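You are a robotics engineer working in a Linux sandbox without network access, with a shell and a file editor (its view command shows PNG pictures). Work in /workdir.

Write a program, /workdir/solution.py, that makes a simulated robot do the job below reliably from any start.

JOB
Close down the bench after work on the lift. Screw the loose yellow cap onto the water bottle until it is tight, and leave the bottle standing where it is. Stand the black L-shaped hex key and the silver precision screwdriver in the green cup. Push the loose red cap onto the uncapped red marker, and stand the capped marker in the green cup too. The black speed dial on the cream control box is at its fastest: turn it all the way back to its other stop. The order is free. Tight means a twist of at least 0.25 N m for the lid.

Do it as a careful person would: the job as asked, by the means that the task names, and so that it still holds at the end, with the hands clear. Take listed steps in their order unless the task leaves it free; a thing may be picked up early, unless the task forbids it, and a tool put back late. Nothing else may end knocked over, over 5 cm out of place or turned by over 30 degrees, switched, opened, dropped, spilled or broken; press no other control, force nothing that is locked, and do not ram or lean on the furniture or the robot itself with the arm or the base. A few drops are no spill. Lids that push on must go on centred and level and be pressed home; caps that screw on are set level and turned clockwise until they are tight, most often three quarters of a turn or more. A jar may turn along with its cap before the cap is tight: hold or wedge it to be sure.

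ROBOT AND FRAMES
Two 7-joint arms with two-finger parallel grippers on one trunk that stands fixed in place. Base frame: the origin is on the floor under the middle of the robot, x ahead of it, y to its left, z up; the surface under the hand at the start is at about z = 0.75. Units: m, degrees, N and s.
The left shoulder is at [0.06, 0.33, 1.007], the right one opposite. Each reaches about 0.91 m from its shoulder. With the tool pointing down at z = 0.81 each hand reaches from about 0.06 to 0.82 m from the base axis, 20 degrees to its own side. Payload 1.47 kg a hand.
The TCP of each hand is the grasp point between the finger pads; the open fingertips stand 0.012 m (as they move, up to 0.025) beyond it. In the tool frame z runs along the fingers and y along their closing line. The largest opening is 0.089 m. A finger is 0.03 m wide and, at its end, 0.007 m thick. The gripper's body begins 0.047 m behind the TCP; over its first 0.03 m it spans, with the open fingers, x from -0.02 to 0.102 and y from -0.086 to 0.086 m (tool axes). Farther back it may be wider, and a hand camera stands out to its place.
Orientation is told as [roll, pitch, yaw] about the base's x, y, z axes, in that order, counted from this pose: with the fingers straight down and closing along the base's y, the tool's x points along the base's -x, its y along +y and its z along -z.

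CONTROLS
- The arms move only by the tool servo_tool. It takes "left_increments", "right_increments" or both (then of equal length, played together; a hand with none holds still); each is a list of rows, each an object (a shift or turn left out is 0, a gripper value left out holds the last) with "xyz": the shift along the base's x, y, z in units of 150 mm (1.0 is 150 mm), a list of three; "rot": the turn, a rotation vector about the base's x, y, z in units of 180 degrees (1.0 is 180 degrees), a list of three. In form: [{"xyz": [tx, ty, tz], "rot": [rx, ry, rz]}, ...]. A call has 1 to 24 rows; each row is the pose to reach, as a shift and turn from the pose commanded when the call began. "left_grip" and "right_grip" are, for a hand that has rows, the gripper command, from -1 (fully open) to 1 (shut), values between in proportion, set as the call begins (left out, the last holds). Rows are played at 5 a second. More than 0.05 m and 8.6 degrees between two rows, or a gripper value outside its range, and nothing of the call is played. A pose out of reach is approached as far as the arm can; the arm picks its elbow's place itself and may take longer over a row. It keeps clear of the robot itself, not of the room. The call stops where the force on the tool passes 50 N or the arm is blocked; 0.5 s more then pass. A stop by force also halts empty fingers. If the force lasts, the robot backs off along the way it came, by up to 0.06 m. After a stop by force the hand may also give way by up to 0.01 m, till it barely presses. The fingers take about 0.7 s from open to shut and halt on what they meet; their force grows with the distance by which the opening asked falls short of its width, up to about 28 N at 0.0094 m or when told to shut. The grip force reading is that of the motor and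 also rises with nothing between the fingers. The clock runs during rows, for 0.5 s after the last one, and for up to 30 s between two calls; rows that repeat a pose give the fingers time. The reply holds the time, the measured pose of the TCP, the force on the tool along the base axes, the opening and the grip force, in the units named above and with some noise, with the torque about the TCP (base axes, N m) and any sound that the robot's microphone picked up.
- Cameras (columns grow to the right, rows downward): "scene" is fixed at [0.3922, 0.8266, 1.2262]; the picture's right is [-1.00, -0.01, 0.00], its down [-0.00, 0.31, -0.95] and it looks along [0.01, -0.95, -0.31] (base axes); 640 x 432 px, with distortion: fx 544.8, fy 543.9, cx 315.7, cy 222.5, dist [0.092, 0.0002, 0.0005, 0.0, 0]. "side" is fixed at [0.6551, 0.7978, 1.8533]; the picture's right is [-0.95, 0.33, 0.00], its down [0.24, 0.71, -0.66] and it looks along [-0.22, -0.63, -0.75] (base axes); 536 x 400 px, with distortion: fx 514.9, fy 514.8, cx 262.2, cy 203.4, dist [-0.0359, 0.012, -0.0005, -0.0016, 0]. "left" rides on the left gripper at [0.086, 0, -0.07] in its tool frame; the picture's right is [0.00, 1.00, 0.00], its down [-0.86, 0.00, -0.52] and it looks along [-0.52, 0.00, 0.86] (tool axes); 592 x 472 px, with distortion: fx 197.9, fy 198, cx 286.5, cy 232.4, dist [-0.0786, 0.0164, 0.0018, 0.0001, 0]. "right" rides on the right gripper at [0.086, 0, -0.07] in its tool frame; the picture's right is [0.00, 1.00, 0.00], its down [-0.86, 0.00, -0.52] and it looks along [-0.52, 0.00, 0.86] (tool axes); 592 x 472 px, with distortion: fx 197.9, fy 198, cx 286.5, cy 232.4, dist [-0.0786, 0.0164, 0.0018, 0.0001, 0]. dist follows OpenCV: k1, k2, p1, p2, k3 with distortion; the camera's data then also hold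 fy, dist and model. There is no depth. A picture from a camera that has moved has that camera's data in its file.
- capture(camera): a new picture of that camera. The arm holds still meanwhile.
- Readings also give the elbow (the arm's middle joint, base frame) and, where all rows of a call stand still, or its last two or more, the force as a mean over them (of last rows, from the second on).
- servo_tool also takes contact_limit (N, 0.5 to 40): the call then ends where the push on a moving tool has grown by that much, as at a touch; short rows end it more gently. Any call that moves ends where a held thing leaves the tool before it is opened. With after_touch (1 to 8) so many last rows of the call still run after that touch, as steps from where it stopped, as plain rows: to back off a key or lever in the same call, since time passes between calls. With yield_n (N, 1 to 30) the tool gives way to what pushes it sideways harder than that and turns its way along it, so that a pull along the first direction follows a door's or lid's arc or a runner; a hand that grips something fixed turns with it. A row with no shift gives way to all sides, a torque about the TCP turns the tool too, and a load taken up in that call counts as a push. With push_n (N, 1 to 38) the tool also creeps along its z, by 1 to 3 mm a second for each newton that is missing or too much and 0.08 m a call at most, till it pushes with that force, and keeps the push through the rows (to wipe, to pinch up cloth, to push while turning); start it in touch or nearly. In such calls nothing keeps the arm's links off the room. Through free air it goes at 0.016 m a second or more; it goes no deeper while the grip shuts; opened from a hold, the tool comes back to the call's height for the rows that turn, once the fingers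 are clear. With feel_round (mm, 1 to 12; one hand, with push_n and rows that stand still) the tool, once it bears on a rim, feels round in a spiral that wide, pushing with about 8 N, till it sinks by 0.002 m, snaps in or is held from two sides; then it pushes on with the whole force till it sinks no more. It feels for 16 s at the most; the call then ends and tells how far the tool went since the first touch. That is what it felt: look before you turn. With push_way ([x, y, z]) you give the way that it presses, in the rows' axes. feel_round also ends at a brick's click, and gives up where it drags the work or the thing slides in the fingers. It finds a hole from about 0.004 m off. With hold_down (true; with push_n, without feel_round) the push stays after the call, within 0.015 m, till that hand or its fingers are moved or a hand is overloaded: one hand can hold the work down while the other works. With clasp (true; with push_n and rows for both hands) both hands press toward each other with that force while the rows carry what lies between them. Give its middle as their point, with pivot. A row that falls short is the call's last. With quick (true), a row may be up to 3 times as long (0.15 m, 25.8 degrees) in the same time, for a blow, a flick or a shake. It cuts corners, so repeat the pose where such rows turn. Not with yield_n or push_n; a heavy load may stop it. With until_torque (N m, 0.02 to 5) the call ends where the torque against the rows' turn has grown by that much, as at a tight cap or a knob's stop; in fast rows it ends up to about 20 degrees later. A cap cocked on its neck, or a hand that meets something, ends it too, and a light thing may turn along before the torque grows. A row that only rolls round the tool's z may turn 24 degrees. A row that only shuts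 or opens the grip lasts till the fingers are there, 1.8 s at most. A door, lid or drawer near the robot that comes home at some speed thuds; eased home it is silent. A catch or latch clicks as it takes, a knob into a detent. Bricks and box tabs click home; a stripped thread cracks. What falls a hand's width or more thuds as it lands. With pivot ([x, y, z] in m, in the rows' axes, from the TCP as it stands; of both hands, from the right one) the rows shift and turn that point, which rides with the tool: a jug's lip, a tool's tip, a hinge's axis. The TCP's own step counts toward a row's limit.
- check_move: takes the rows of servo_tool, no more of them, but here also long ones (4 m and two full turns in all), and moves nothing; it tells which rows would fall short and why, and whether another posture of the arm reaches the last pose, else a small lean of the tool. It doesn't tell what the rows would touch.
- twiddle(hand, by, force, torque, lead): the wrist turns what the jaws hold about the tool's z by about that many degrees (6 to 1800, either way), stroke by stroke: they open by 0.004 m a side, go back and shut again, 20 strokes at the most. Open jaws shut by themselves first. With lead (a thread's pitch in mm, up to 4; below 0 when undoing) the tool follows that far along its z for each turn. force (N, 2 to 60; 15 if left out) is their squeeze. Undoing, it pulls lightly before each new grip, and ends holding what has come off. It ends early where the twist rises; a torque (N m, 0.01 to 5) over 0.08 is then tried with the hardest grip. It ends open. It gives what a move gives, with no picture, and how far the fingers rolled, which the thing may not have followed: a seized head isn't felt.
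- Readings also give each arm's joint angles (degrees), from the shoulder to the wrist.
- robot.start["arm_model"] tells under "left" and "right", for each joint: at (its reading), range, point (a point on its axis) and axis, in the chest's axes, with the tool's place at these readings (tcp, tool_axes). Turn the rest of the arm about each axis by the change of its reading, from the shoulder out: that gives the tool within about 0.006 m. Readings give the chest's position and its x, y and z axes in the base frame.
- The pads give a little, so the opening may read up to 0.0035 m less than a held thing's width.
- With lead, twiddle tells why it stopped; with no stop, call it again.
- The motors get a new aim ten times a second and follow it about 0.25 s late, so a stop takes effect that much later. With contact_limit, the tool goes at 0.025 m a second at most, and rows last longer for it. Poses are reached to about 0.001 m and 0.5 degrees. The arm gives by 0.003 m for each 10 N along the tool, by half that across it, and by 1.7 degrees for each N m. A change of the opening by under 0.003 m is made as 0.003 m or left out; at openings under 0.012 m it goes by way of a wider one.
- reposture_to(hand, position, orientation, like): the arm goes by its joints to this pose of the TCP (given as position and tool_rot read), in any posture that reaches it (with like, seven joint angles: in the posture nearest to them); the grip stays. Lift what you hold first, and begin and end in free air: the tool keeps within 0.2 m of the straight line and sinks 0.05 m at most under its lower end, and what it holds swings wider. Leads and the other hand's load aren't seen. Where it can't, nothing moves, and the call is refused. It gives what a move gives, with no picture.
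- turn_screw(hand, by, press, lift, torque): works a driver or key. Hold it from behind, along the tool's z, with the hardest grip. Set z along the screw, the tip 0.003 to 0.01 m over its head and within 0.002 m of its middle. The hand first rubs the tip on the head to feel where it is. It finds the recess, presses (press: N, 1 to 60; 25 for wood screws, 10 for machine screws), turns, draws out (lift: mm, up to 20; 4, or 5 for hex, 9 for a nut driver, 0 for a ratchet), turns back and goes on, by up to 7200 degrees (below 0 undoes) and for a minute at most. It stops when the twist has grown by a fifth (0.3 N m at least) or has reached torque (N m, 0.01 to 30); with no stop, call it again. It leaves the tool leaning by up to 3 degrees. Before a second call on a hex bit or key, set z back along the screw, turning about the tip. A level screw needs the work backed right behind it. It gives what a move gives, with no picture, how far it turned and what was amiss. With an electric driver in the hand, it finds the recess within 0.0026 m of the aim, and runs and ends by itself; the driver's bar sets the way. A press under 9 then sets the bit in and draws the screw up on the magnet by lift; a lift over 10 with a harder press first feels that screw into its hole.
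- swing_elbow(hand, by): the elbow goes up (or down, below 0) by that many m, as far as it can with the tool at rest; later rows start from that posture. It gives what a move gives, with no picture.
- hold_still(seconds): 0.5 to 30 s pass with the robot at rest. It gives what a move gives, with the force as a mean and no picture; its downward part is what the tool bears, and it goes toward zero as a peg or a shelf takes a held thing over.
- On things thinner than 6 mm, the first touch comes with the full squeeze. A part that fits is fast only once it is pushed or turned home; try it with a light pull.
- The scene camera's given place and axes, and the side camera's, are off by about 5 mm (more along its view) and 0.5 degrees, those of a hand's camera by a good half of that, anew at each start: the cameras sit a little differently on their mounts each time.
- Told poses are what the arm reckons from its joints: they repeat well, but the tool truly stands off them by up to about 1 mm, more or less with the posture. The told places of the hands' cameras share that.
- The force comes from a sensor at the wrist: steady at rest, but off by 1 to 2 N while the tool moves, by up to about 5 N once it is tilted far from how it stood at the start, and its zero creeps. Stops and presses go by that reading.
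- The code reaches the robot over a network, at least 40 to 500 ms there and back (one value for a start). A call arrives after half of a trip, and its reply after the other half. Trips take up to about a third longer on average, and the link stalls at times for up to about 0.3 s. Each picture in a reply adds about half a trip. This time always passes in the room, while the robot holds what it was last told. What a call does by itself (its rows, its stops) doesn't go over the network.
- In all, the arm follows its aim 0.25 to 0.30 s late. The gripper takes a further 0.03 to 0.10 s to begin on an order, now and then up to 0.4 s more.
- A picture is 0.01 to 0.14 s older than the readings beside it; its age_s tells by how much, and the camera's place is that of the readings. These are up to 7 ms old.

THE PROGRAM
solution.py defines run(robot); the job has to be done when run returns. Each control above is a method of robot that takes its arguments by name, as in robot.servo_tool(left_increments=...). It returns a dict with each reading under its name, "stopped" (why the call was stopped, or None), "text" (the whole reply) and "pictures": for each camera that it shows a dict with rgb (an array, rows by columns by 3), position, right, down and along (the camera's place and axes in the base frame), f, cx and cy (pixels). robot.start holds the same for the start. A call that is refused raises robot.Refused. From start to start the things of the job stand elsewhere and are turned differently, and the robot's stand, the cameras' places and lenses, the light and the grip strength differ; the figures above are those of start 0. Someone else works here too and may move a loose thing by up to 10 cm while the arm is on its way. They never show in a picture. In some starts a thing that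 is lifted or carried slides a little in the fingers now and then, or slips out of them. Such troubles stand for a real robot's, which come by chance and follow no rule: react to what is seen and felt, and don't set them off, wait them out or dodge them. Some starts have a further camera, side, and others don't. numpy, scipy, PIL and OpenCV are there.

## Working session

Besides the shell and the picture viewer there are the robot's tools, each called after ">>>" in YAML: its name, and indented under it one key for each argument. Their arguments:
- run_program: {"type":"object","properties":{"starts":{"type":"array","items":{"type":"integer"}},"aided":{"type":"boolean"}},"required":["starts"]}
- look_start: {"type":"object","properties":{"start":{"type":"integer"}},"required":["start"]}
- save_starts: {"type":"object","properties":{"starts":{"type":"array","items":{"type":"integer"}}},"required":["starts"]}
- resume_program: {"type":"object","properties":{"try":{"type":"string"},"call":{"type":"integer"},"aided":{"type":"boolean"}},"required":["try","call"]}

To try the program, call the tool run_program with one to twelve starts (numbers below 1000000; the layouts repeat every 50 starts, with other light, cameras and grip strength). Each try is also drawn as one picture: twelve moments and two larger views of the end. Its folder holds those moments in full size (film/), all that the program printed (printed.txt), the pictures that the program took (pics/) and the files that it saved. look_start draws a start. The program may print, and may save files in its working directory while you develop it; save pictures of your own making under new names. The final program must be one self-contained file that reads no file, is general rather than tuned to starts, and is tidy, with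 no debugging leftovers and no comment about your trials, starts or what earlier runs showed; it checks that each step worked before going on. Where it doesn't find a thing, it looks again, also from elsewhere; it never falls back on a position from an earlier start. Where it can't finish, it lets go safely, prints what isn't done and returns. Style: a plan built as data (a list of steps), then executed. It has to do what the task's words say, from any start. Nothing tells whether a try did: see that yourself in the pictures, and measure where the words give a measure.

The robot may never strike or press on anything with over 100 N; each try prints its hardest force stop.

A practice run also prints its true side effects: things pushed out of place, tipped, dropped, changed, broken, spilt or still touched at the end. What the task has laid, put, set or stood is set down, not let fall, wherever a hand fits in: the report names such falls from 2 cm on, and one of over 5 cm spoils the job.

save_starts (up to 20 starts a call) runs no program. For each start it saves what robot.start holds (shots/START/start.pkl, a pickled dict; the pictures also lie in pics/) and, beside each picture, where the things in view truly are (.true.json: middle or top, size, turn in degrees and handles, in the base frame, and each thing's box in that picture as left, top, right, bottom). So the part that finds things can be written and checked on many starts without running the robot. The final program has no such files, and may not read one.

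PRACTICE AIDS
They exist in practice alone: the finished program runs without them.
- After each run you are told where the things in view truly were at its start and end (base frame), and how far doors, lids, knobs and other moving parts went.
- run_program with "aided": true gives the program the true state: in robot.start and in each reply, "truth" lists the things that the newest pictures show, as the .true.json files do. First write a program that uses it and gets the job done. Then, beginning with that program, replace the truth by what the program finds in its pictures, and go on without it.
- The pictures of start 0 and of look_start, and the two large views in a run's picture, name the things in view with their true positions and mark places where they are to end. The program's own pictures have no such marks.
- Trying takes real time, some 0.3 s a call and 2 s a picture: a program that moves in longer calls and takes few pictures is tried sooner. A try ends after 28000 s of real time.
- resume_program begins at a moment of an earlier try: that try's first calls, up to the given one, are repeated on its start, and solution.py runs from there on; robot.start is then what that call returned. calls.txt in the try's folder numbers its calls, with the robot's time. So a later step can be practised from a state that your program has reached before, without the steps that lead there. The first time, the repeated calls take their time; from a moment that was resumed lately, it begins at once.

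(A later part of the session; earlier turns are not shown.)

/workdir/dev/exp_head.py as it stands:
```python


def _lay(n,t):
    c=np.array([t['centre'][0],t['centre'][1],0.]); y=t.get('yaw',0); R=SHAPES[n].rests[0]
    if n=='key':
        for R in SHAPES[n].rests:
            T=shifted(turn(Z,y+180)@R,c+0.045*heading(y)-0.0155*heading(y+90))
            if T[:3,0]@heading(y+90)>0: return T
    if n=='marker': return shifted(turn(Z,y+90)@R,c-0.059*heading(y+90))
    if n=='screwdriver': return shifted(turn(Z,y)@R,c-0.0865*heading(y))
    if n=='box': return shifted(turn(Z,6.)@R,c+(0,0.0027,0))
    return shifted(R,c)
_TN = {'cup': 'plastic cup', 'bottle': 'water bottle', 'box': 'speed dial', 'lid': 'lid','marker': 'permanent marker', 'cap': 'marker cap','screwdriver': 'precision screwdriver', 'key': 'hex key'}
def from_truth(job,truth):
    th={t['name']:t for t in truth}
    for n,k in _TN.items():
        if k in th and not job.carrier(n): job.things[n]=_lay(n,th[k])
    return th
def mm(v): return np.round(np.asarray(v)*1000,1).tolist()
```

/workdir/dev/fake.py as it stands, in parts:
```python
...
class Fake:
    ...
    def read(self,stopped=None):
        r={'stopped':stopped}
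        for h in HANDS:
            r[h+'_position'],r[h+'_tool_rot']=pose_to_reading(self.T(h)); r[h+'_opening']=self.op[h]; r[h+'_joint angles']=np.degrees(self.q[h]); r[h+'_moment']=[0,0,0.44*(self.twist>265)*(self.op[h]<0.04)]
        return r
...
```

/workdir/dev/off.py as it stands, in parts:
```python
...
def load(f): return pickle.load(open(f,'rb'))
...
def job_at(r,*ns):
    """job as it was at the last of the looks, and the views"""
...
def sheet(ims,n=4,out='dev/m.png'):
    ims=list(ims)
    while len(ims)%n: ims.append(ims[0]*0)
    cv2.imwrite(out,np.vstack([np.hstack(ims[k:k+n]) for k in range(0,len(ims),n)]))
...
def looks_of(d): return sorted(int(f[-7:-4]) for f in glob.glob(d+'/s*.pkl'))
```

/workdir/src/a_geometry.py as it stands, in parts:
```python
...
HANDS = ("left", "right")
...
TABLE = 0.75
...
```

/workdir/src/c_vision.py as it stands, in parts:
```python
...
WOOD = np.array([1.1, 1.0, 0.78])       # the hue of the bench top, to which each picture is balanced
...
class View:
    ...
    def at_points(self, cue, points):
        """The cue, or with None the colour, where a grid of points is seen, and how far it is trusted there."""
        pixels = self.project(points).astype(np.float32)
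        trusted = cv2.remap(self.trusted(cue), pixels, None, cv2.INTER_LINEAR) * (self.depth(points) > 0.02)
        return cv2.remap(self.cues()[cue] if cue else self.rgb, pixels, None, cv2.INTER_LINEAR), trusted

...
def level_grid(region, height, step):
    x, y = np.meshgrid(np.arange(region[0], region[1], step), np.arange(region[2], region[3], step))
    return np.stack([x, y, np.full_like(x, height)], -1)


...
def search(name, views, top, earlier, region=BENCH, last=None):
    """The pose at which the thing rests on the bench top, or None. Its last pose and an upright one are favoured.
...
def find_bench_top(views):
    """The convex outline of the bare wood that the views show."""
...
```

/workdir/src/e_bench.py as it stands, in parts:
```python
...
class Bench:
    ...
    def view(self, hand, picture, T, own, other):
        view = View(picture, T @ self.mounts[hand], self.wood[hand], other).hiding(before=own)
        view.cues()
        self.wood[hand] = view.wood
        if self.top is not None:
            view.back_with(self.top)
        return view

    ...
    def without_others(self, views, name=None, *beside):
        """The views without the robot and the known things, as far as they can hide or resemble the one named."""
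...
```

View /workdir/runs/037_start111/film.png

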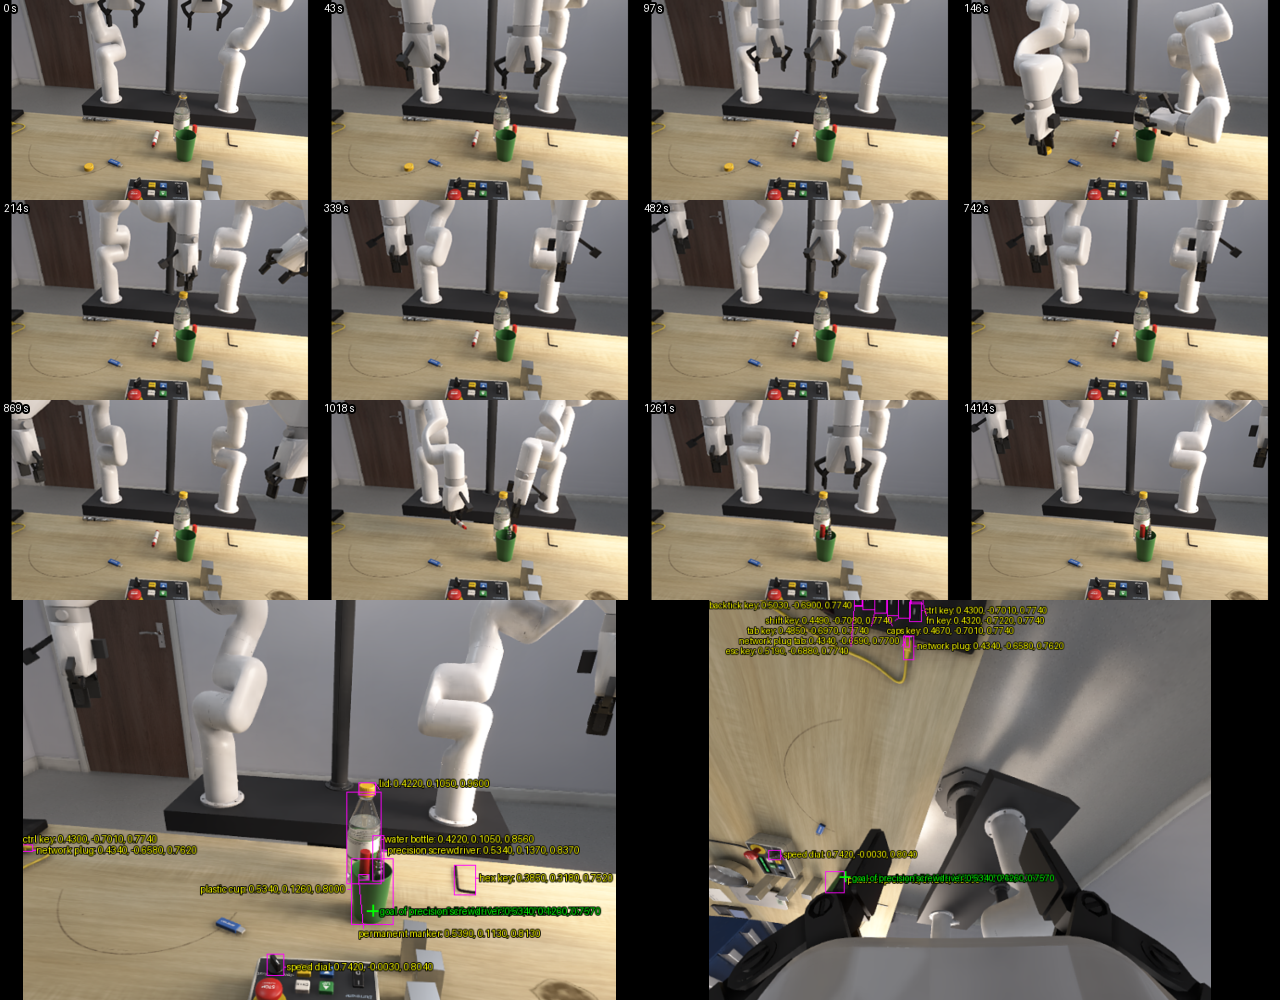

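```bash
cd /workdir; ls runs/037_start111 runs/037_start111/pics | head -40; cat dev/why.py; cat dev/surv.py; cat dev/debug.py | head -120
```

```text
runs/037_start111:
calls.txt
clutter.pkl
film
film.png
log.txt
o000.jpg
o004.jpg
o008.jpg
o011.jpg
o014.jpg
o017.jpg
o020.jpg
o023.jpg
o026.jpg
o029.jpg
o032.jpg
o035.jpg
o038.jpg
o043.jpg
o046.jpg
o054.jpg
o056.jpg
o063.jpg
o064.jpg
o066.jpg
o067.jpg
o071.jpg
o072.jpg
o075.jpg
o076.jpg
o098.jpg
o106.jpg
o109.jpg
o112.jpg
o115.jpg
o118.jpg
o121.jpg
o124.jpg
o127.jpg
"""why.py run look hand : why no route leaves this pose"""
exec(open('dev/off.py').read())
r,n,hand=sys.argv[1],int(sys.argv[2]),sys.argv[3]
job,vs=job_at(r,n); sp=job.space(hand); T=job.rig.pose(hand); q=job.rig.joints(hand); arm=sp.arm
print('T',mm(T[:3,3]),'z',T[:3,2].round(2),'q',np.degrees(q).round(),'comfort %.2f'%arm.comfort(q),'hand gap %.4f link gap %.4f'%(sp.hand_gaps(T),sp.link_gaps(q[None])[0]), 'held',{h:v[0] for h,v in job.held.items()})
print('range',np.degrees(arm.low).round(),np.degrees(arm.high).round())
for name,by in dict(up=Z,back=unit((arm.shoulder-T[:3,3])*(1,1,0)),tool=-T[:3,2]).items():
    out=[]
    for d in (0.02,0.05,0.1,0.2):
        path=between(T,shifted(T,d*by),0.02); P=arm.follow(q,path)
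        out.append('%.2f: hand %.3f link %s'%(d,sp.hand_gaps(path).min(),None if P is None else '%.3f'%sp.link_gaps(P).min()))
    print(name,out)
print('aloft',sp.way_aloft(T,q) is not None)
"""Offline re-run of the first survey on stored runs; also the best look-alike of each thing."""
exec(open('dev/off.py').read())
runs=sys.argv[1:]
for r in runs:
    ns=[n for n in looks_of('runs/'+r) if n not in (0,900)]
    first=[0,900]+ns[:4]
    ds=[load(f'runs/{r}/s%03d.pkl'%n) for n in first+ns[4:6]]
    job,_=job_at(r,ns[4]); job.things={}; job.held={}; job.in_cup={}; job.earlier=[]; job.wood=dict.fromkeys(HANDS,WOOD)
    job.truth={}
    for d in ds[:6]: job.truth.update(d['truth'])
    job.top=None; views=[job.view(*d['stance']) for d in ds[:6]]
    job.top=find_bench_top(job.without_others(views))
    for v in views: v.back_with(job.top)
    out=[]
    for name in job.loose:
        vs=job.without_others(views,name); T=search(name,vs,job.top,[])
        if T is None: out.append(name[:3]+' NONE'); continue
        job.things[name]=T; e=err(job,name,T); e=-1 if e is None else np.linalg.norm(e[:2])
        s='%s %.2f%s'%(name[:3],settle_on_bench(SHAPES[name],T,vs)[1],' ERR%.0f'%e if e>6 else ' ?'*int(e<0))
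        if name in ('screwdriver','key','lid','cap'):
            hv=[v.hiding(alike=pieces_of(name,T)) for v in vs]; lm=SHAPES[name].least_match; SHAPES[name].least_match=0.3
            F=search(name,hv,job.top,[]); SHAPES[name].least_match=lm
            if F is not None: s+='(%.2f@%d,%d)'%(settle_on_bench(SHAPES[name],F,hv)[1],*(100*centre(name,F)[:2]))
        out.append(s)
    print(r,' '.join(out),flush=True)


# ================================================================ DEV ONLY
import pickle as _pk, time as _time, functools as _ft, traceback as _tb
_D = dict(n=0, truth={}, job=None, depth=0, t0=_time.time(), ncall=0, pend=[])
_TN = {'cup': 'plastic cup', 'bottle': 'water bottle', 'closed bottle': 'water bottle', 'box': 'speed dial', 'lid': 'lid',
       'marker': 'permanent marker', 'capped marker': 'permanent marker', 'cap': 'marker cap',
       'screwdriver': 'precision screwdriver', 'key': 'hex key'}
_log = open('log.txt', 'w')
def _p(*a):
    j = _D['job']; t = j.rig.state.get('t', 0) if j else 0
    print('%3d %5.0f' % (_D['ncall'], t), ' ' * _D['depth'] + ' '.join(str(x) for x in a), file=_log, flush=True)
def _r(v, k=1000, d=1): return np.round(np.asarray(v, float) * k, d).tolist()
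def _centre(name, T):
    if name == 'box': return at(T, (0, -0.0027, 0.054))
    if name == 'capped marker': return at(T, (0, 0, 0.059))
    if name == 'screwdriver': return at(T, (0, 0, 0.0865))
    if name in ('bottle', 'closed bottle'): return at(T, (0, 0, 0.1065))
    return at(T, SHAPES[name].middle)
def _err(name, T):
    t = _D['truth'].get(_TN[name])
    if T is None: return 'None (true %s)' % (t and t['centre'])
    s = 'at %s' % _r(_centre(name, T), 1000, 0)
    if t:
        s += ' err %s' % _r(_centre(name, T) - t['centre'])
        if name == 'box': s += ' head %.1f dialyaw %s' % (bearing(T[:3, 0]), t.get('now'))
        elif SHAPES[name].has_heading(T) and abs(T[2, 2]) < 0.3:
            s += ' dyaw %.1f' % ((bearing(T[:3, 2]) - t['yaw'] - {'key': 180, 'screwdriver': 0}.get(name, 90) + 180) % 360 - 180)
        else: s += ' tilt %.0f/%s' % (np.degrees(np.arccos(min(1, abs(T[2, 2])))), t.get('tilt'))
    return s
def _flush():
    j = _D['job']
    for n, view in _D['pend']:
        im = cv2.resize(view.rgb.astype(np.uint8)[..., ::-1], None, fx=2, fy=2, interpolation=cv2.INTER_CUBIC)
        for name, T in j.poses().items():
            for piece in pieces_of(name, T):
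                if view.depth(piece).min() > 0.01:
                    h = cv2.convexHull(np.round(np.clip(view.project(piece) * 2 + 0.5, -4000, 4000) * 16).astype(np.int32))
                    cv2.polylines(im, [h], True, (255, 0, 255), 1, cv2.LINE_AA, 4)
        cv2.imwrite('o%03d.jpg' % n, im, [cv2.IMWRITE_JPEG_QUALITY, 85])
    _D['pend'] = []
_call = Rig.call
def _call2(self, name, **k):
    if name != 'capture' and _D['job'] and _D['pend']: _flush()
    before = {h: self.pose(h) for h in HANDS}
    _D['ncall'] += 1
    try: r = _call(self, name, **k)
    except Trouble as e:
        _p('  . REFUSED', e, k.get('hand') and (np.degrees(self.joints(k['hand'])).round().tolist(), np.round(k['like']).tolist(), _r(self.pose(k['hand'])[:3, 3], 1000, 0), _r(k['position'], 1000, 0))); raise
    for t in r.get('truth', []) if name == 'capture' else []: _D['truth'][t['name']] = t
    if name == 'servo_tool':
        h = 'left' if 'left_increments' in k else 'right'
        opts = {a: b for a, b in k.items() if 'increments' not in a}
        for a in r:
            if 'leant' in a: _p('LEANT', a)
        if r['stopped'] or r.get('heard') or 'out of reach' in r['text'] or set(opts) - {'contact_limit', h + '_grip'} or opts.get(h + '_grip') == 1:
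            _p('  .', h[0], len(k[h + '_increments']), 'rows', {a: np.round(b, 2).tolist() for a, b in opts.items()}, '->', _r(self.pose(h)[:3, 3]), 'op', _r(self.opening(h)),
               'F', r[h + '_ft_force'], 'M', r[h + '_moment'], str(r['stopped'])[:40], r.get('heard', ''), [str(v)[:110] for a, v in r.items() if 'out of reach' in a])
    if name == 'check_move' and any('fall short' in a for a in r): _p('  . check', r['text'][:130])
    if name == 'reposture_to': _p('  . repost', k['hand'][0], r['stopped'], np.round(np.degrees(self.joints(k['hand'])) - k['like']).tolist())
    return r
Rig.call = _call2
def _wrap(cls, name, after=None, enter=True):
    f = getattr(cls, name)
    def w(s, *a, **k):
        _D['job'] = s
        if enter: _p(name, *[x for x in a if isinstance(x, (str, float))])
        _D['depth'] += enter
        try: r = f(s, *a, **k)
        except Trouble as e:
            if enter and not hasattr(e, 'told'): e.told = _p('TROUBLE', e)
            raise
        except Exception as e:
            if not hasattr(e, 'told'): e.told = _p('CRASH', _tb.format_exc()[-1200:])
            raise
        finally: _D['depth'] -= enter
        if after: after(s, r, *a)
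        return r
    setattr(cls, name, w)
_stance = Bench.stance
def _stance2(s, hand, picture):
    r = _stance(s, hand, picture); n = picture['n'] = _D['ncall'] + (900 if _D['ncall'] == 0 and hand == 'right' else 0)
    d = {k: v for k, v in s.__dict__.items() if k not in ('rig', 'first_pictures', 'first_stances', 'spots', 'earlier')}
    _pk.dump(dict(job=d, state={k: v for k, v in s.rig.state.items() if k not in ('pictures', 'text')}, stance=r, truth=dict(_D['truth'])), open('s%03d.pkl' % n, 'wb'))
    return r
Bench.stance = _stance2
_wrap(Bench, 'view', lambda s, v, h, p, *a: _D['pend'].append((p['n'], v)), False)
def _after_survey(s, r, *a):
    for n in s.loose: _p('  found', n, _err(n, s.poses().get(n)))
    _p('  clutter', len(s.clutter), 'top', np.round(s.top, 2).tolist()); _pk.dump(s.clutter, open('clutter.pkl', 'wb'))
_wrap(Bench, 'survey', _after_survey)
_wrap(Bench, 'refit', lambda s, r, n, *v: _p('refit', n, _err(n, r)), False)
_wrap(Job, 'refit_bottle', lambda s, r, v: _p('neck', _err('bottle', r)), False)
_wrap(Bench, 'refit_load', lambda s, r, h, *a: _p('load', s.held[h][0], 'match %.2f' % r, _err(s.held[h][0], s.carried(h)), 'grip', _r(s.held[h][1][:3, 3]), _r(s.held[h][1][:3, 2], 1, 2)), False)
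_wrap(Bench, 'go', lambda s, r, h, g, *a: r is None and _p('NO ROUTE', h, len(g)), False)
_wrap(Job, 'read_dial', lambda s, r, h: _p('dial', r, s.dial), False)
_wrap(Job, 'find_in_cup', lambda s, r, n, *a: _p('in cup', n, 'sure %.2f' % r[0], _err(n, s.things['cup'] @ r[1])), False)
_wrap(Job, 'cap_gap', lambda s, r, *a: _p('gap %.1f' % (1e3 * r)), False)
_wrap(Job, 'lid_on_neck', lambda s, r: _p('lid on neck', _err('lid', r)), False)
_wrap(Job, 'sits_well', lambda s, r, T: _p('sits', r, _r(T[:3, 3] - s.things['bottle'][:3, 3]), 'tilt %.1f' % np.degrees(np.arccos(min(1, T[2, 2])))), False)
_wrap(Job, 'turn_lid', lambda s, r, h, a: _p('turned', r, round(s.lid_turn), 'twist %.2f' % (s.rig.moment(h)[2] - a)), False)
_wrap(Job, 'find_mouth', lambda s, r, n, h: _p('mouth', r, n, _r(s.things[n][:3, 2], 1, 2), _D['truth'].get(_TN[n])))
_hol = hollowness
def hollowness(*a):
    r = _hol(*a); _p('hollowness %.2f' % r); return r
_wrap(Job, 'look_at_cap', lambda s, r, *a: _p('cap in marker frame', _r((np.linalg.inv(r[0]) @ r[1])[:3, 3]), _r((np.linalg.inv(r[0]) @ r[1])[:3, 2], 1, 3)), False)
for _n in ('get_clear', 'take', 'close_in', 'set_down', 'slide', 'close_bottle', 'hold_bottle', 'seat_lid', 'grip_lid', 'lift_lid', 'turn_dial', 'cap_marker', 'push_cap', 'keep_capped_marker',
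           'stand_in_cup', 'aim_over_cup', 'check_in_cup', 'recover', 'let_go', 'withdraw'):
    if hasattr(Job, _n): _wrap(Job, _n)
_run = run
def run(robot):
    try: _run(robot)
    except Exception:
        _p(_tb.format_exc()); print(_tb.format_exc()[-900:])
    _flush(); _p('END wall %.0f cpu %.0f' % (_time.time() - _D['t0'], _time.process_time()))
```

```bash
cd /workdir; cat dev/off.py; grep -a "top" runs/037_start111/log.txt | head -2 | cut -c1-400; python - <<'E'
import cv2,numpy as np
ims=[cv2.imread('runs/037_start111/o%03d.jpg'%n) for n in (0,4,11,17)]
ims=[cv2.resize(i,None,fx=0.62,fy=0.62,interpolation=cv2.INTER_AREA) for i in ims]
cv2.imwrite('/tmp/a.png',np.vstack([np.hstack(ims[:2]),np.hstack(ims[2:])]))
E
```

```text
"""Offline: rebuild the job and its views from the pickles of a dev run."""
import sys,pickle,json,glob,time
exec(''.join(open(f).read() for f in sorted(glob.glob('src/[a-z]_*.py'))))
exec(open('dev/exp_head.py').read())
def load(f): return pickle.load(open(f,'rb'))
S0=load('shots/0/start.pkl')
def rundir(r): return 'runs/'+r
def job_at(r,*ns):
    """job as it was at the last of the looks, and the views"""
    ds=[load(rundir(r)+'/s%03d.pkl'%n) for n in ns]; d=ds[-1]
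    class R: start={**S0,**d['state']}
    job=Job(R); job.__dict__.update(d['job']); job.rig.state.update(d['state'])
    job.truth={}
    for x in ds: job.truth.update(x['truth'])
    def st(s):
        if len(s)==5: return s
        h,pic,T,p=s; return (h,pic,T,p[:7],p[7:]) if h=='left' else (h,pic,T,p[7:14],p[:7]+p[14:])
    return job,[job.view(*st(x['stance'])) for x in ds]
def centre(name,T):
    if name=='box': return at(T,(0,-0.0027,0.054))
    if name=='capped marker': return at(T,(0,0,0.059))
    if name=='screwdriver': return at(T,(0,0,0.0865))
    if 'bottle' in name or name=='neck': return at(T,(0,0,0.1065))
    return at(T,SHAPES[name].middle)
_TN.update({'capped marker':'permanent marker','closed bottle':'water bottle','neck':'water bottle'})
def err(job,name,T):
    t=job.truth.get(_TN[name]); return None if t is None or T is None else mm(centre(name,T)-t['centre'])
def cue_image(v):
    m=v.cues(); im=np.zeros(v.rgb.shape,np.float32)
    for k,c in(('steel',(110,110,110)),('pale',(145,145,145)),('red',(0,0,255)),('yellow',(0,255,255)),('green',(0,200,0)),('blue',(255,60,0))): im+=m[k][...,None]*np.array(c)
    im[v.backed==0]=im[v.backed==0]*0.7+(60,50,0); im[v.seen==0]=im[v.seen==0]*0.5+(80,0,80); return im.clip(0,255).astype(np.uint8)
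def tile(v,items,size=380,cue=False,focus=0,pad=25):
    """crop round items[focus] with all items=(name,T) drawn"""
    im=cue_image(v) if cue else v.rgb[...,::-1].astype(np.uint8)
    p=v.project(apply(items[focus][1],SHAPES[items[focus][0]].outline)); p=np.clip(p,0,v.rgb.shape[1::-1]); c=(p.min(0)+p.max(0))/2; s=np.ptp(p,axis=0).max()+2*pad; k=size/s
    M=np.array([[k,0,size/2-k*c[0]],[0,k,size/2-k*c[1]]]); im=cv2.warpAffine(im,M,(size,size),flags=cv2.INTER_CUBIC)
    for j,(n,T) in enumerate(items):
        for piece in pieces_of(n,T):
            if v.depth(piece).min()>0.01:
                q=v.project(piece)@M[:,:2].T+M[:,2]; cv2.polylines(im,[cv2.convexHull(np.round(np.clip(q,-4000,4000)*16).astype(np.int32))],True,[(255,0,255),(255,255,0),(0,255,0)][j%3],1,cv2.LINE_AA,4)
    return im
def sheet(ims,n=4,out='dev/m.png'):
    ims=list(ims)
    while len(ims)%n: ims.append(ims[0]*0)
    cv2.imwrite(out,np.vstack([np.hstack(ims[k:k+n]) for k in range(0,len(ims),n)]))
def truth_of(i):
    th={}
    for f in glob.glob(f'shots/{i}/pics/*.true.json'):
        for t in json.load(open(f))['things']: th[t['name']]=t
    return th
def looks_of(d): return sorted(int(f[-7:-4]) for f in glob.glob(d+'/s*.pkl'))
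 38    90   clutter 1515 top [[1.2, 0.09], [0.71, 0.2], [0.31, 0.16], [0.3, 0.1], [0.31, -0.47], [0.31, -0.67], [1.03, -0.68], [1.2, -0.55]]
 69   162     . r 13 rows {'contact_limit': 3.0} -> [423.6, 105.8, 993.1] op 31.7 F [-0.3, 0.1, 0.8] M [-0.03, -0.05, 0.01] stopped in row 6 (right hand): the force  []
```

View /tmp/a.png

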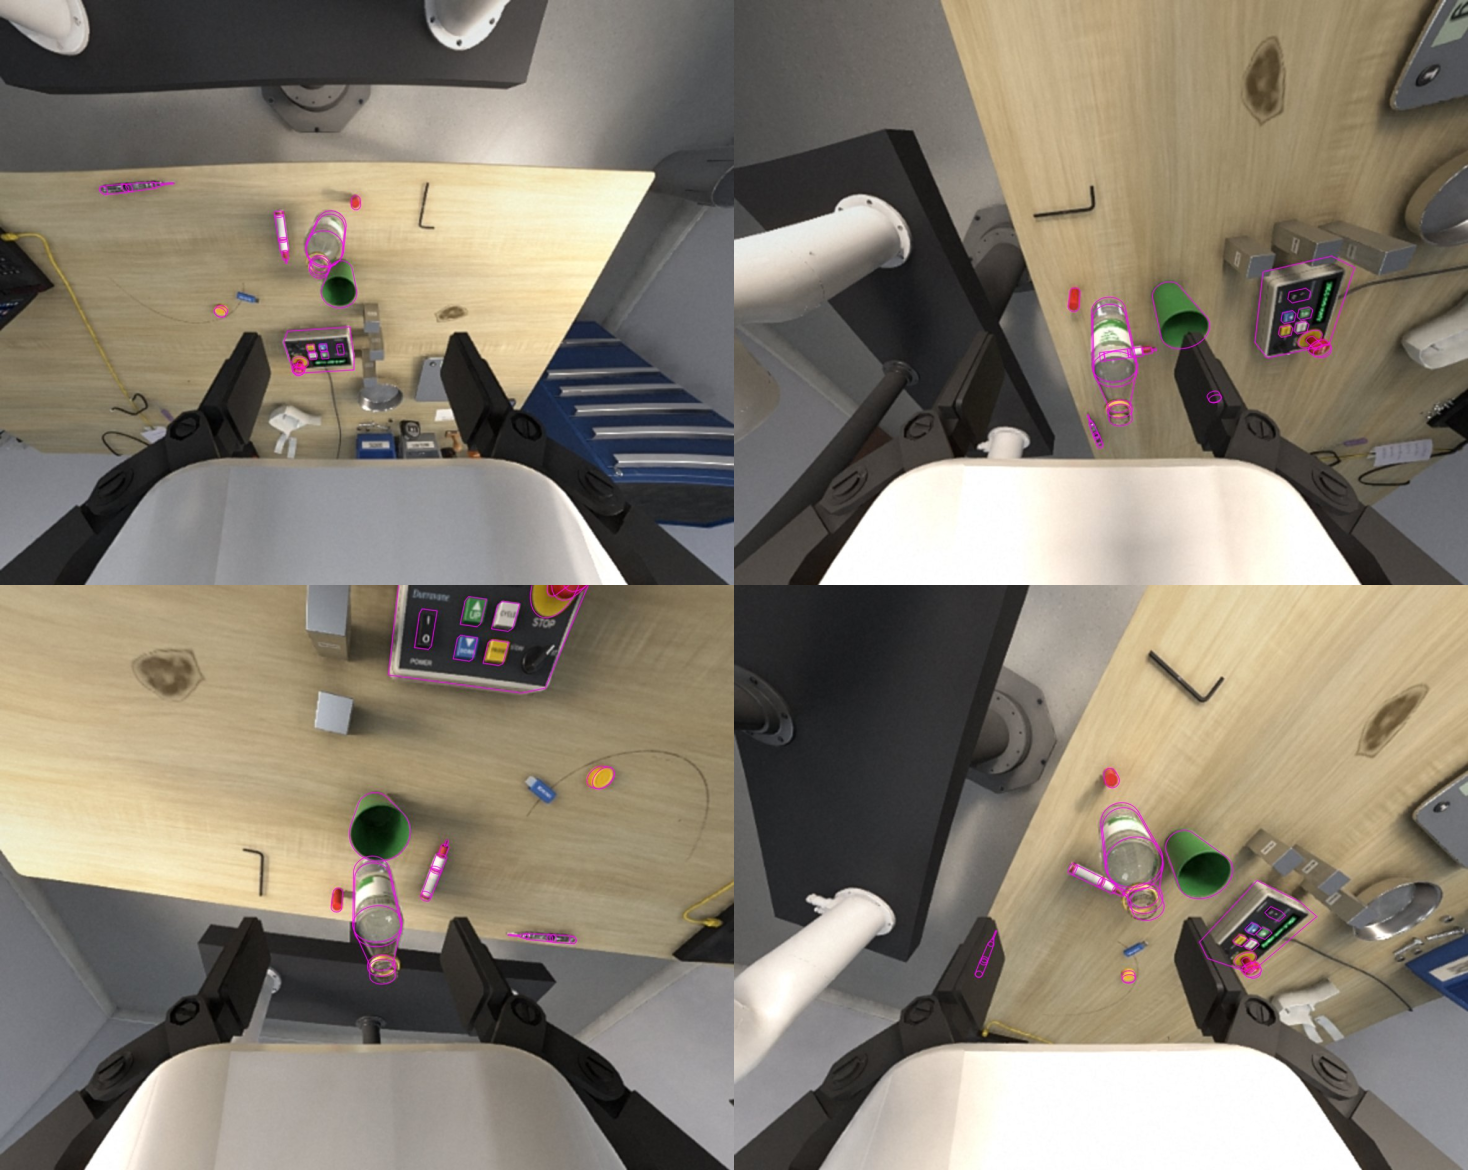

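```bash
cd /workdir; cat > dev/top.py <<'E'
exec(open('dev/off.py').read())
import os
out=[]
for r in sys.argv[1:]:
    ns=[n for n in looks_of('runs/'+r) if n not in (0,900)]
    if len(ns)<5: continue
    ds=[load(f'runs/{r}/s%03d.pkl'%n) for n in [0,900]+ns[:4]]
    job,_=job_at(r,ns[4]); job.things={}; job.held={}; job.in_cup={}; job.earlier=[]; job.wood=dict.fromkeys(HANDS,WOOD)
    job.top=None; views=job.without_others([job.view(*d['stance']) for d in ds])
    grid = level_grid((0.1, 1.2, -1.0, 1.0), TABLE, 0.005)
    clutter, trusted = np.swapaxes([view.at_points("clutter", grid) for view in views], 0, 1)
    wood = (np.sum(np.where(clutter < 0.3, 1, -2) * (trusted > 0.9), 0) > 0).astype(np.uint8)
    labels, count = ndimage.label(cv2.morphologyEx(wood, cv2.MORPH_OPEN, np.ones((7, 7), np.uint8)))
    sizes=np.bincount(labels.ravel())[1:]
    top=find_bench_top(views)
    print(r,[(int(sizes[k]),*np.round(grid[labels==k+1].mean(0)[:2],2).tolist()) for k in np.argsort(-sizes)[:4]],'top',top.min(0).round(2),top.max(0).round(2),flush=True)
    im=cv2.applyColorMap((labels*47%255).astype(np.uint8),cv2.COLORMAP_JET)*(labels>0)[...,None]
    im=np.ascontiguousarray(im.astype(np.uint8))
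    cv2.polylines(im,[((top-(0.1,-1.0))/0.005).astype(np.int32)],True,(255,255,255),1)
    out.append(im)
sheet(out[:12],6,'/tmp/a.png')
E
python dev/top.py $(cd runs; ls -d 037_* 036_start10[34])
```

```text
036_start103 [(38115, 0.69, 0.07), (4827, 0.87, -0.8), (1794, 1.09, 0.28), (1199, 1.12, -0.77)] top [ 0.3  -0.64] [1.2  0.84]
036_start104 [(36525, 0.72, 0.07), (5132, 0.97, -0.79), (629, 1.1, 0.18), (457, 0.95, 0.35)] top [ 0.35 -0.64] [1.2  0.84]
037_start111 [(23185, 0.73, -0.28), (13448, 0.66, 0.51), (6060, 0.94, -0.82), (1385, 1.06, 0.16)] top [ 0.3  -0.68] [1.2 0.2]
037_start112 [(36172, 0.68, 0.05), (5690, 0.95, -0.79), (1452, 1.13, 0.3), (265, 0.89, 0.36)] top [ 0.3  -0.63] [1.2  0.85]
037_start113 [(38113, 0.69, 0.03), (5571, 0.93, -0.83), (1648, 1.11, 0.24), (119, 1.1, 0.52)] top [ 0.3  -0.69] [1.2 0.8]
037_start114 [(38414, 0.67, 0.14), (5925, 0.9, -0.76), (1549, 1.06, 0.29), (183, 0.27, -0.17)] top [ 0.25 -0.57] [1.2  0.89]
037_start115 [(41513, 0.68, 0.03), (6298, 0.9, -0.83), (144, 0.43, -0.64), (103, 0.85, 0.19)] top [ 0.25 -0.7 ] [1.2  0.79]
037_start116 [(35789, 0.74, 0.04), (5011, 1.0, -0.78), (492, 1.14, 0.21), (434, 0.96, 0.35)] top [ 0.35 -0.64] [1.2  0.85]
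037_start117 [(35768, 0.72, 0.08), (5050, 0.97, -0.78), (553, 1.13, 0.2), (402, 0.97, 0.35)] top [ 0.35 -0.62] [1.2  0.84]
037_start118 [(36849, 0.68, 0.04), (5552, 0.93, -0.82), (1506, 1.13, 0.27), (438, 0.91, 0.3)] top [ 0.31 -0.68] [1.2 0.8]
037_start119 [(36974, 0.72, 0.08), (4259, 0.98, -0.78), (542, 1.12, 0.19), (404, 0.96, 0.36)] top [ 0.35 -0.64] [1.2  0.85]
037_start120 [(37851, 0.69, 0.07), (6153, 0.95, -0.79), (1534, 1.13, 0.31), (298, 0.94, 0.38)] top [ 0.3  -0.63] [1.2  0.85]
```

View /tmp/a.png

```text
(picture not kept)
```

```bash
cd /workdir; W=190 dev/L 037_start112 "^19[0-9] " 32; sed -n 212,232p runs/037_start112/calls.txt | cut -c1-200
```

```text
195  398  load key match 0.82 at [466,146,921] err [1.4,0.2,1.8] tilt 14/92 grip [26.5,0.9,95.5] [-0.48,-0.01,-0.88]
195  398  refit cup at [489,143,800] err [-0.4,-0.1,0] tilt 0/0
199  408  . l 14 rows {cl: 2.0} -> [486.5,146.8,862.5] op 6.0 F [0.6,0,0.6] M [-0.04,0.07,-0.03] ST11 the force  []
202  411  check_in_cup key left
209  426  refit cup at [489,143,800] err [-0.2,-0.3,0] tilt 0/0
209  426  in cup key sure 0.42 at [478,133,800] err [0.1,-0.6,-0.6] tilt 10/98
209  426 stand_in_cup screwdriver
209  426  take screwdriver
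212  445  close_in left screwdriver
213  445  refit screwdriver at [359,-196,758] err [-0.8,-1.6,-0.5] dyaw -0.3
216  449  refit screwdriver at [359,-195,758] err [-0.7,-1.4,-0.5] dyaw -0.3
219  455  . l 1 rows {left_grip: 1.0} -> [345.9,-209.8,782.2] op 16.4 F [-0.7,0.5,-0.5] M [-0.06,-0.14,-0.02] 
220  457  aim_over_cup left
222  459  . l 24 rows {} -> [346.2,-209.8,996.3] op 0.0 F [-0.7,0.4,-1.3] M [-0.03,-0.16,-0.03] ST5 the held t  []
223  463  TROUBLE the screwdriver slipped from the fingers
223  463 recover
224  464 stand_in_cup screwdriver
224  464  survey
265  538  refit cup at [489,143,800] err [0.2,-0.5,0] tilt 0/0
265  538  in cup screwdriver sure 0.28 at [488,142,840] err [90.1,200.4,830.6] tilt 3/84
265  538  in cup screwdriver sure 0.08 at [488,142,832] err [89.9,200.4,823.5] tilt 3/84
265  538  in cup key sure 0.59 at [478,135,801] err [0.3,0.6,-0.3] tilt 7/98
265  538  take screwdriver
265  538  survey
301  600  TROUBLE the screwdriver is not to be seen
301  600 recover
301  600  let_go
301  600 stand_in_cup screwdriver
301  600  survey
342  677  refit cup at [489,143,800] err [-0.3,-0.2,0] tilt 0/0
342  677  in cup screwdriver sure 0.29 at [484,140,840] err [86.4,197.9,830.6] tilt 4/84
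342  677  in cup screwdriver sure 0.17 at [481,139,832] err [83.5,196.7,823.5] tilt 3/84
212 444.8 s servo_tool
213 445.0 s capture
214 446.4 s servo_tool
215 449.3 s servo_tool
216 449.5 s capture
217 450.9 s servo_tool
218 453.5 s servo_tool
219 454.8 s servo_tool
220 456.6 s servo_tool
221 457.9 s check_move
222 459.4 s servo_tool
223 463.1 s hold_still
224 464.1 s servo_tool
225 464.4 s check_move
226 469.3 s servo_tool
227 469.5 s capture
228 469.8 s check_move
229 473.3 s servo_tool
230 473.5 s capture
231 474.8 s check_move
232 478.5 s servo_tool
```

```bash
cd /workdir; cat > dev/slips.py <<'E'
import glob,re,sys
n=0;runs=0
for f in sorted(glob.glob('runs/0[23]*/log.txt')):
    L=open(f,errors='ignore').read().split('\n'); runs+=1
    for i,l in enumerate(L):
        m=re.search(r'TROUBLE the (.*) slipped',l)
        if not m: continue
        name=m.group(1); n+=1
        prev=next((x for x in L[i-1:max(i-4,0):-1] if ' op 0.' in x or 'held t' in x or 'repost' in x),'')
        p=re.search(r'-> (\[[^\]]*\])',prev)
        ctx=next((x.split()[2] for x in L[i-1::-1] if len(x.split())>2 and x.split()[2] in('take','close_in','aim_over_cup','set_down','seat_lid','hold_bottle','push_cap','cap_marker','slide')),'')
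        nxt=next((x for x in L[i+1:] if re.search(r'found '+name+' ',x)),'')
        print(f[5:-8],name,ctx,p and p.group(1),'=>',re.sub(r'.*found '+name,'',nxt)[:34])
print(n,runs)
E
python dev/slips.py
```

```text
020_start2 lid seat_lid [386.3, -78.8, 1050.3] =>  at [516.0, -514.0, 766.0] err [12
020_start3 key aim_over_cup [482.0, 359.4, 986.3] =>  at [496.0, 390.0, 753.0] err [1.1
022_start6 key set_down [534.2, 340.1, 818.6] =>  at [499.0, 346.0, 753.0] err [-0.
022_start6 key aim_over_cup [524.4, 16.8, 963.5] =>  at [493.0, 108.0, 753.0] err [-1.
022_start9 key close_in [417.7, 291.1, 819.7] =>  at [431.0, 302.0, 753.0] err [-0.
026_start6 cap close_in [471.4, 383.0, 898.5] =>  at [450.0, 253.0, 759.0] err [1.1
026_start6 cap close_in [537.9, 434.6, 921.3] =>  at [439.0, 390.0, 759.0] err [-1.
027_start12 key aim_over_cup [545.4, 305.4, 927.6] =>  at [583.0, 363.0, 753.0] err [0.3
027_start15 lid seat_lid [432.9, -263.1, 1029.7] =>  at [390.0, -314.0, 756.0] err [-0
029_start22 lid seat_lid [660.0, 447.9, 1034.6] =>  at [465.0, 476.0, 756.0] err [0.7
029_start22 key close_in [401.7, 310.6, 846.8] =>  at [375.0, 354.0, 753.0] err [-0.
029_start24 lid hold_bottle [552.4, -414.0, 849.7] =>  at [565.0, -333.0, 766.0] err [-4
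029_start24 key close_in [409.7, 394.8, 847.3] =>  at [425.0, 426.0, 753.0] err [0.5
029_start25 key aim_over_cup [573.7, 349.3, 944.8] =>  at [506.0, 346.0, 753.0] err [0.2
029_start25 screwdriver close_in [494.1, -251.4, 851.3] =>  at [505.0, -250.0, 758.0] err [-3
029_start26 marker close_in [406.5, 50.0, 851.3] =>  at [415.0, 44.0, 759.0] err [0.7,
029_start28 lid close_in [701.3, -201.5, 850.2] =>  at [700.0, -206.0, 756.0] err [0.
030_start13 key aim_over_cup [512.7, 316.9, 945.9] =>  at [412.0, 314.0, 753.0] err [-2.
030_start15 lid hold_bottle [602.0, -349.8, 849.8] =>  at [591.0, -234.0, 756.0] err [0.
030_start21 lid seat_lid [534.4, -138.3, 1030.7] =>  at [509.0, -212.0, 756.0] err [-1
030_start24 lid close_in [649.5, -149.1, 850.6] =>  at [652.0, -138.0, 766.0] err [-0
031_start50 screwdriver close_in [383.8, -160.3, 850.8] =>  at [406.0, -156.0, 758.0] err [0.
031_start50 marker close_in [607.3, 159.0, 927.8] =>  None (true [0.62, 0.06, 0.759])
031_start52 screwdriver close_in [495.8, -74.5, 851.6] =>  at [479.0, -85.0, 758.0] err [0.7
031_start54 lid hold_bottle [619.6, -341.0, 850.7] =>  at [630.0, -318.0, 756.0] err [1.
032_start54 key close_in [472.0, 141.3, 847.4] =>  at [533.0, 126.0, 753.0] err [0.6
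032_start62 lid hold_bottle [638.5, -318.6, 850.6] =>  at [643.0, -284.0, 756.0] err [0.
032_start62 key aim_over_cup [534.9, 274.3, 942.2] =>  at [606.0, 247.0, 753.0] err [-1.
033_start64 screwdriver close_in [399.5, -234.5, 855.7] =>  at [397.0, -229.0, 758.0] err [-0
033_start64 screwdriver close_in [376.3, -232.3, 855.1] =>  at [389.0, -227.0, 758.0] err [-0
034_start68 screwdriver aim_over_cup [345.8, -405.6, 934.7] =>  at [317.0, -425.0, 758.0] err [-1
034_start68 marker take [498.9, -50.6, 848.6] =>  at [472.0, -26.0, 759.0] err [1.3
034_start71 lid seat_lid [604.8, -205.2, 1029.3] =>  at [616.0, -228.0, 756.0] err [1.
034_start71 screwdriver aim_over_cup [480.8, -192.9, 934.5] =>  at [441.0, -170.0, 758.0] err [-2
034_start71 marker close_in [547.1, -262.6, 884.2] =>  at [521.0, -264.0, 759.0] err [1.
034_start73 screwdriver close_in [650.4, -295.6, 849.0] =>  at [631.0, -285.0, 758.0] err [-0
034_start74 lid seat_lid [405.5, -232.8, 1030.1] =>  at [359.0, -306.0, 756.0] err [-1
034_start74 lid set_down [528.4, -263.6, 817.9] =>  at [509.0, -307.0, 756.0] err [0.
034_start74 lid close_in [516.7, -226.2, 849.4] =>  at [516.0, -218.0, 756.0] err [0.
034_start74 lid set_down [544.5, -226.7, 822.8] =>  at [549.0, -136.0, 756.0] err [-0
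034_start74 marker take [489.1, -54.6, 849.7] =>  at [499.0, -92.0, 759.0] err [-0.
035_start102 lid hold_bottle [631.2, -250.6, 850.6] =>  at [636.0, -189.0, 756.0] err [1.
035_start102 key aim_over_cup [435.1, 401.7, 931.7] =>  at [497.0, 429.0, 753.0] err [0.5
035_start102 screwdriver close_in [495.1, -76.3, 843.2] =>  at [481.0, -106.0, 758.0] err [0.
035_start102 screwdriver close_in [489.0, -74.8, 851.5] =>  at [492.0, -97.0, 758.0] err [0.3
037_start112 lid seat_lid [591.7, -251.9, 1029.4] =>  at [560.0, -416.0, 756.0] err [-0
037_start112 screwdriver aim_over_cup [346.2, -209.8, 996.3] =>  None (true [0.398, -0.058, 0.009]
037_start117 lid hold_bottle [564.3, -304.2, 851.2] =>  at [579.0, -273.0, 756.0] err [1.
037_start120 lid hold_bottle [614.2, -357.7, 850.3] =>  at [627.0, -287.0, 756.0] err [0.
037_start120 marker take [531.2, -54.9, 848.0] =>  at [509.0, -63.0, 759.0] err [0.5
50 100
```

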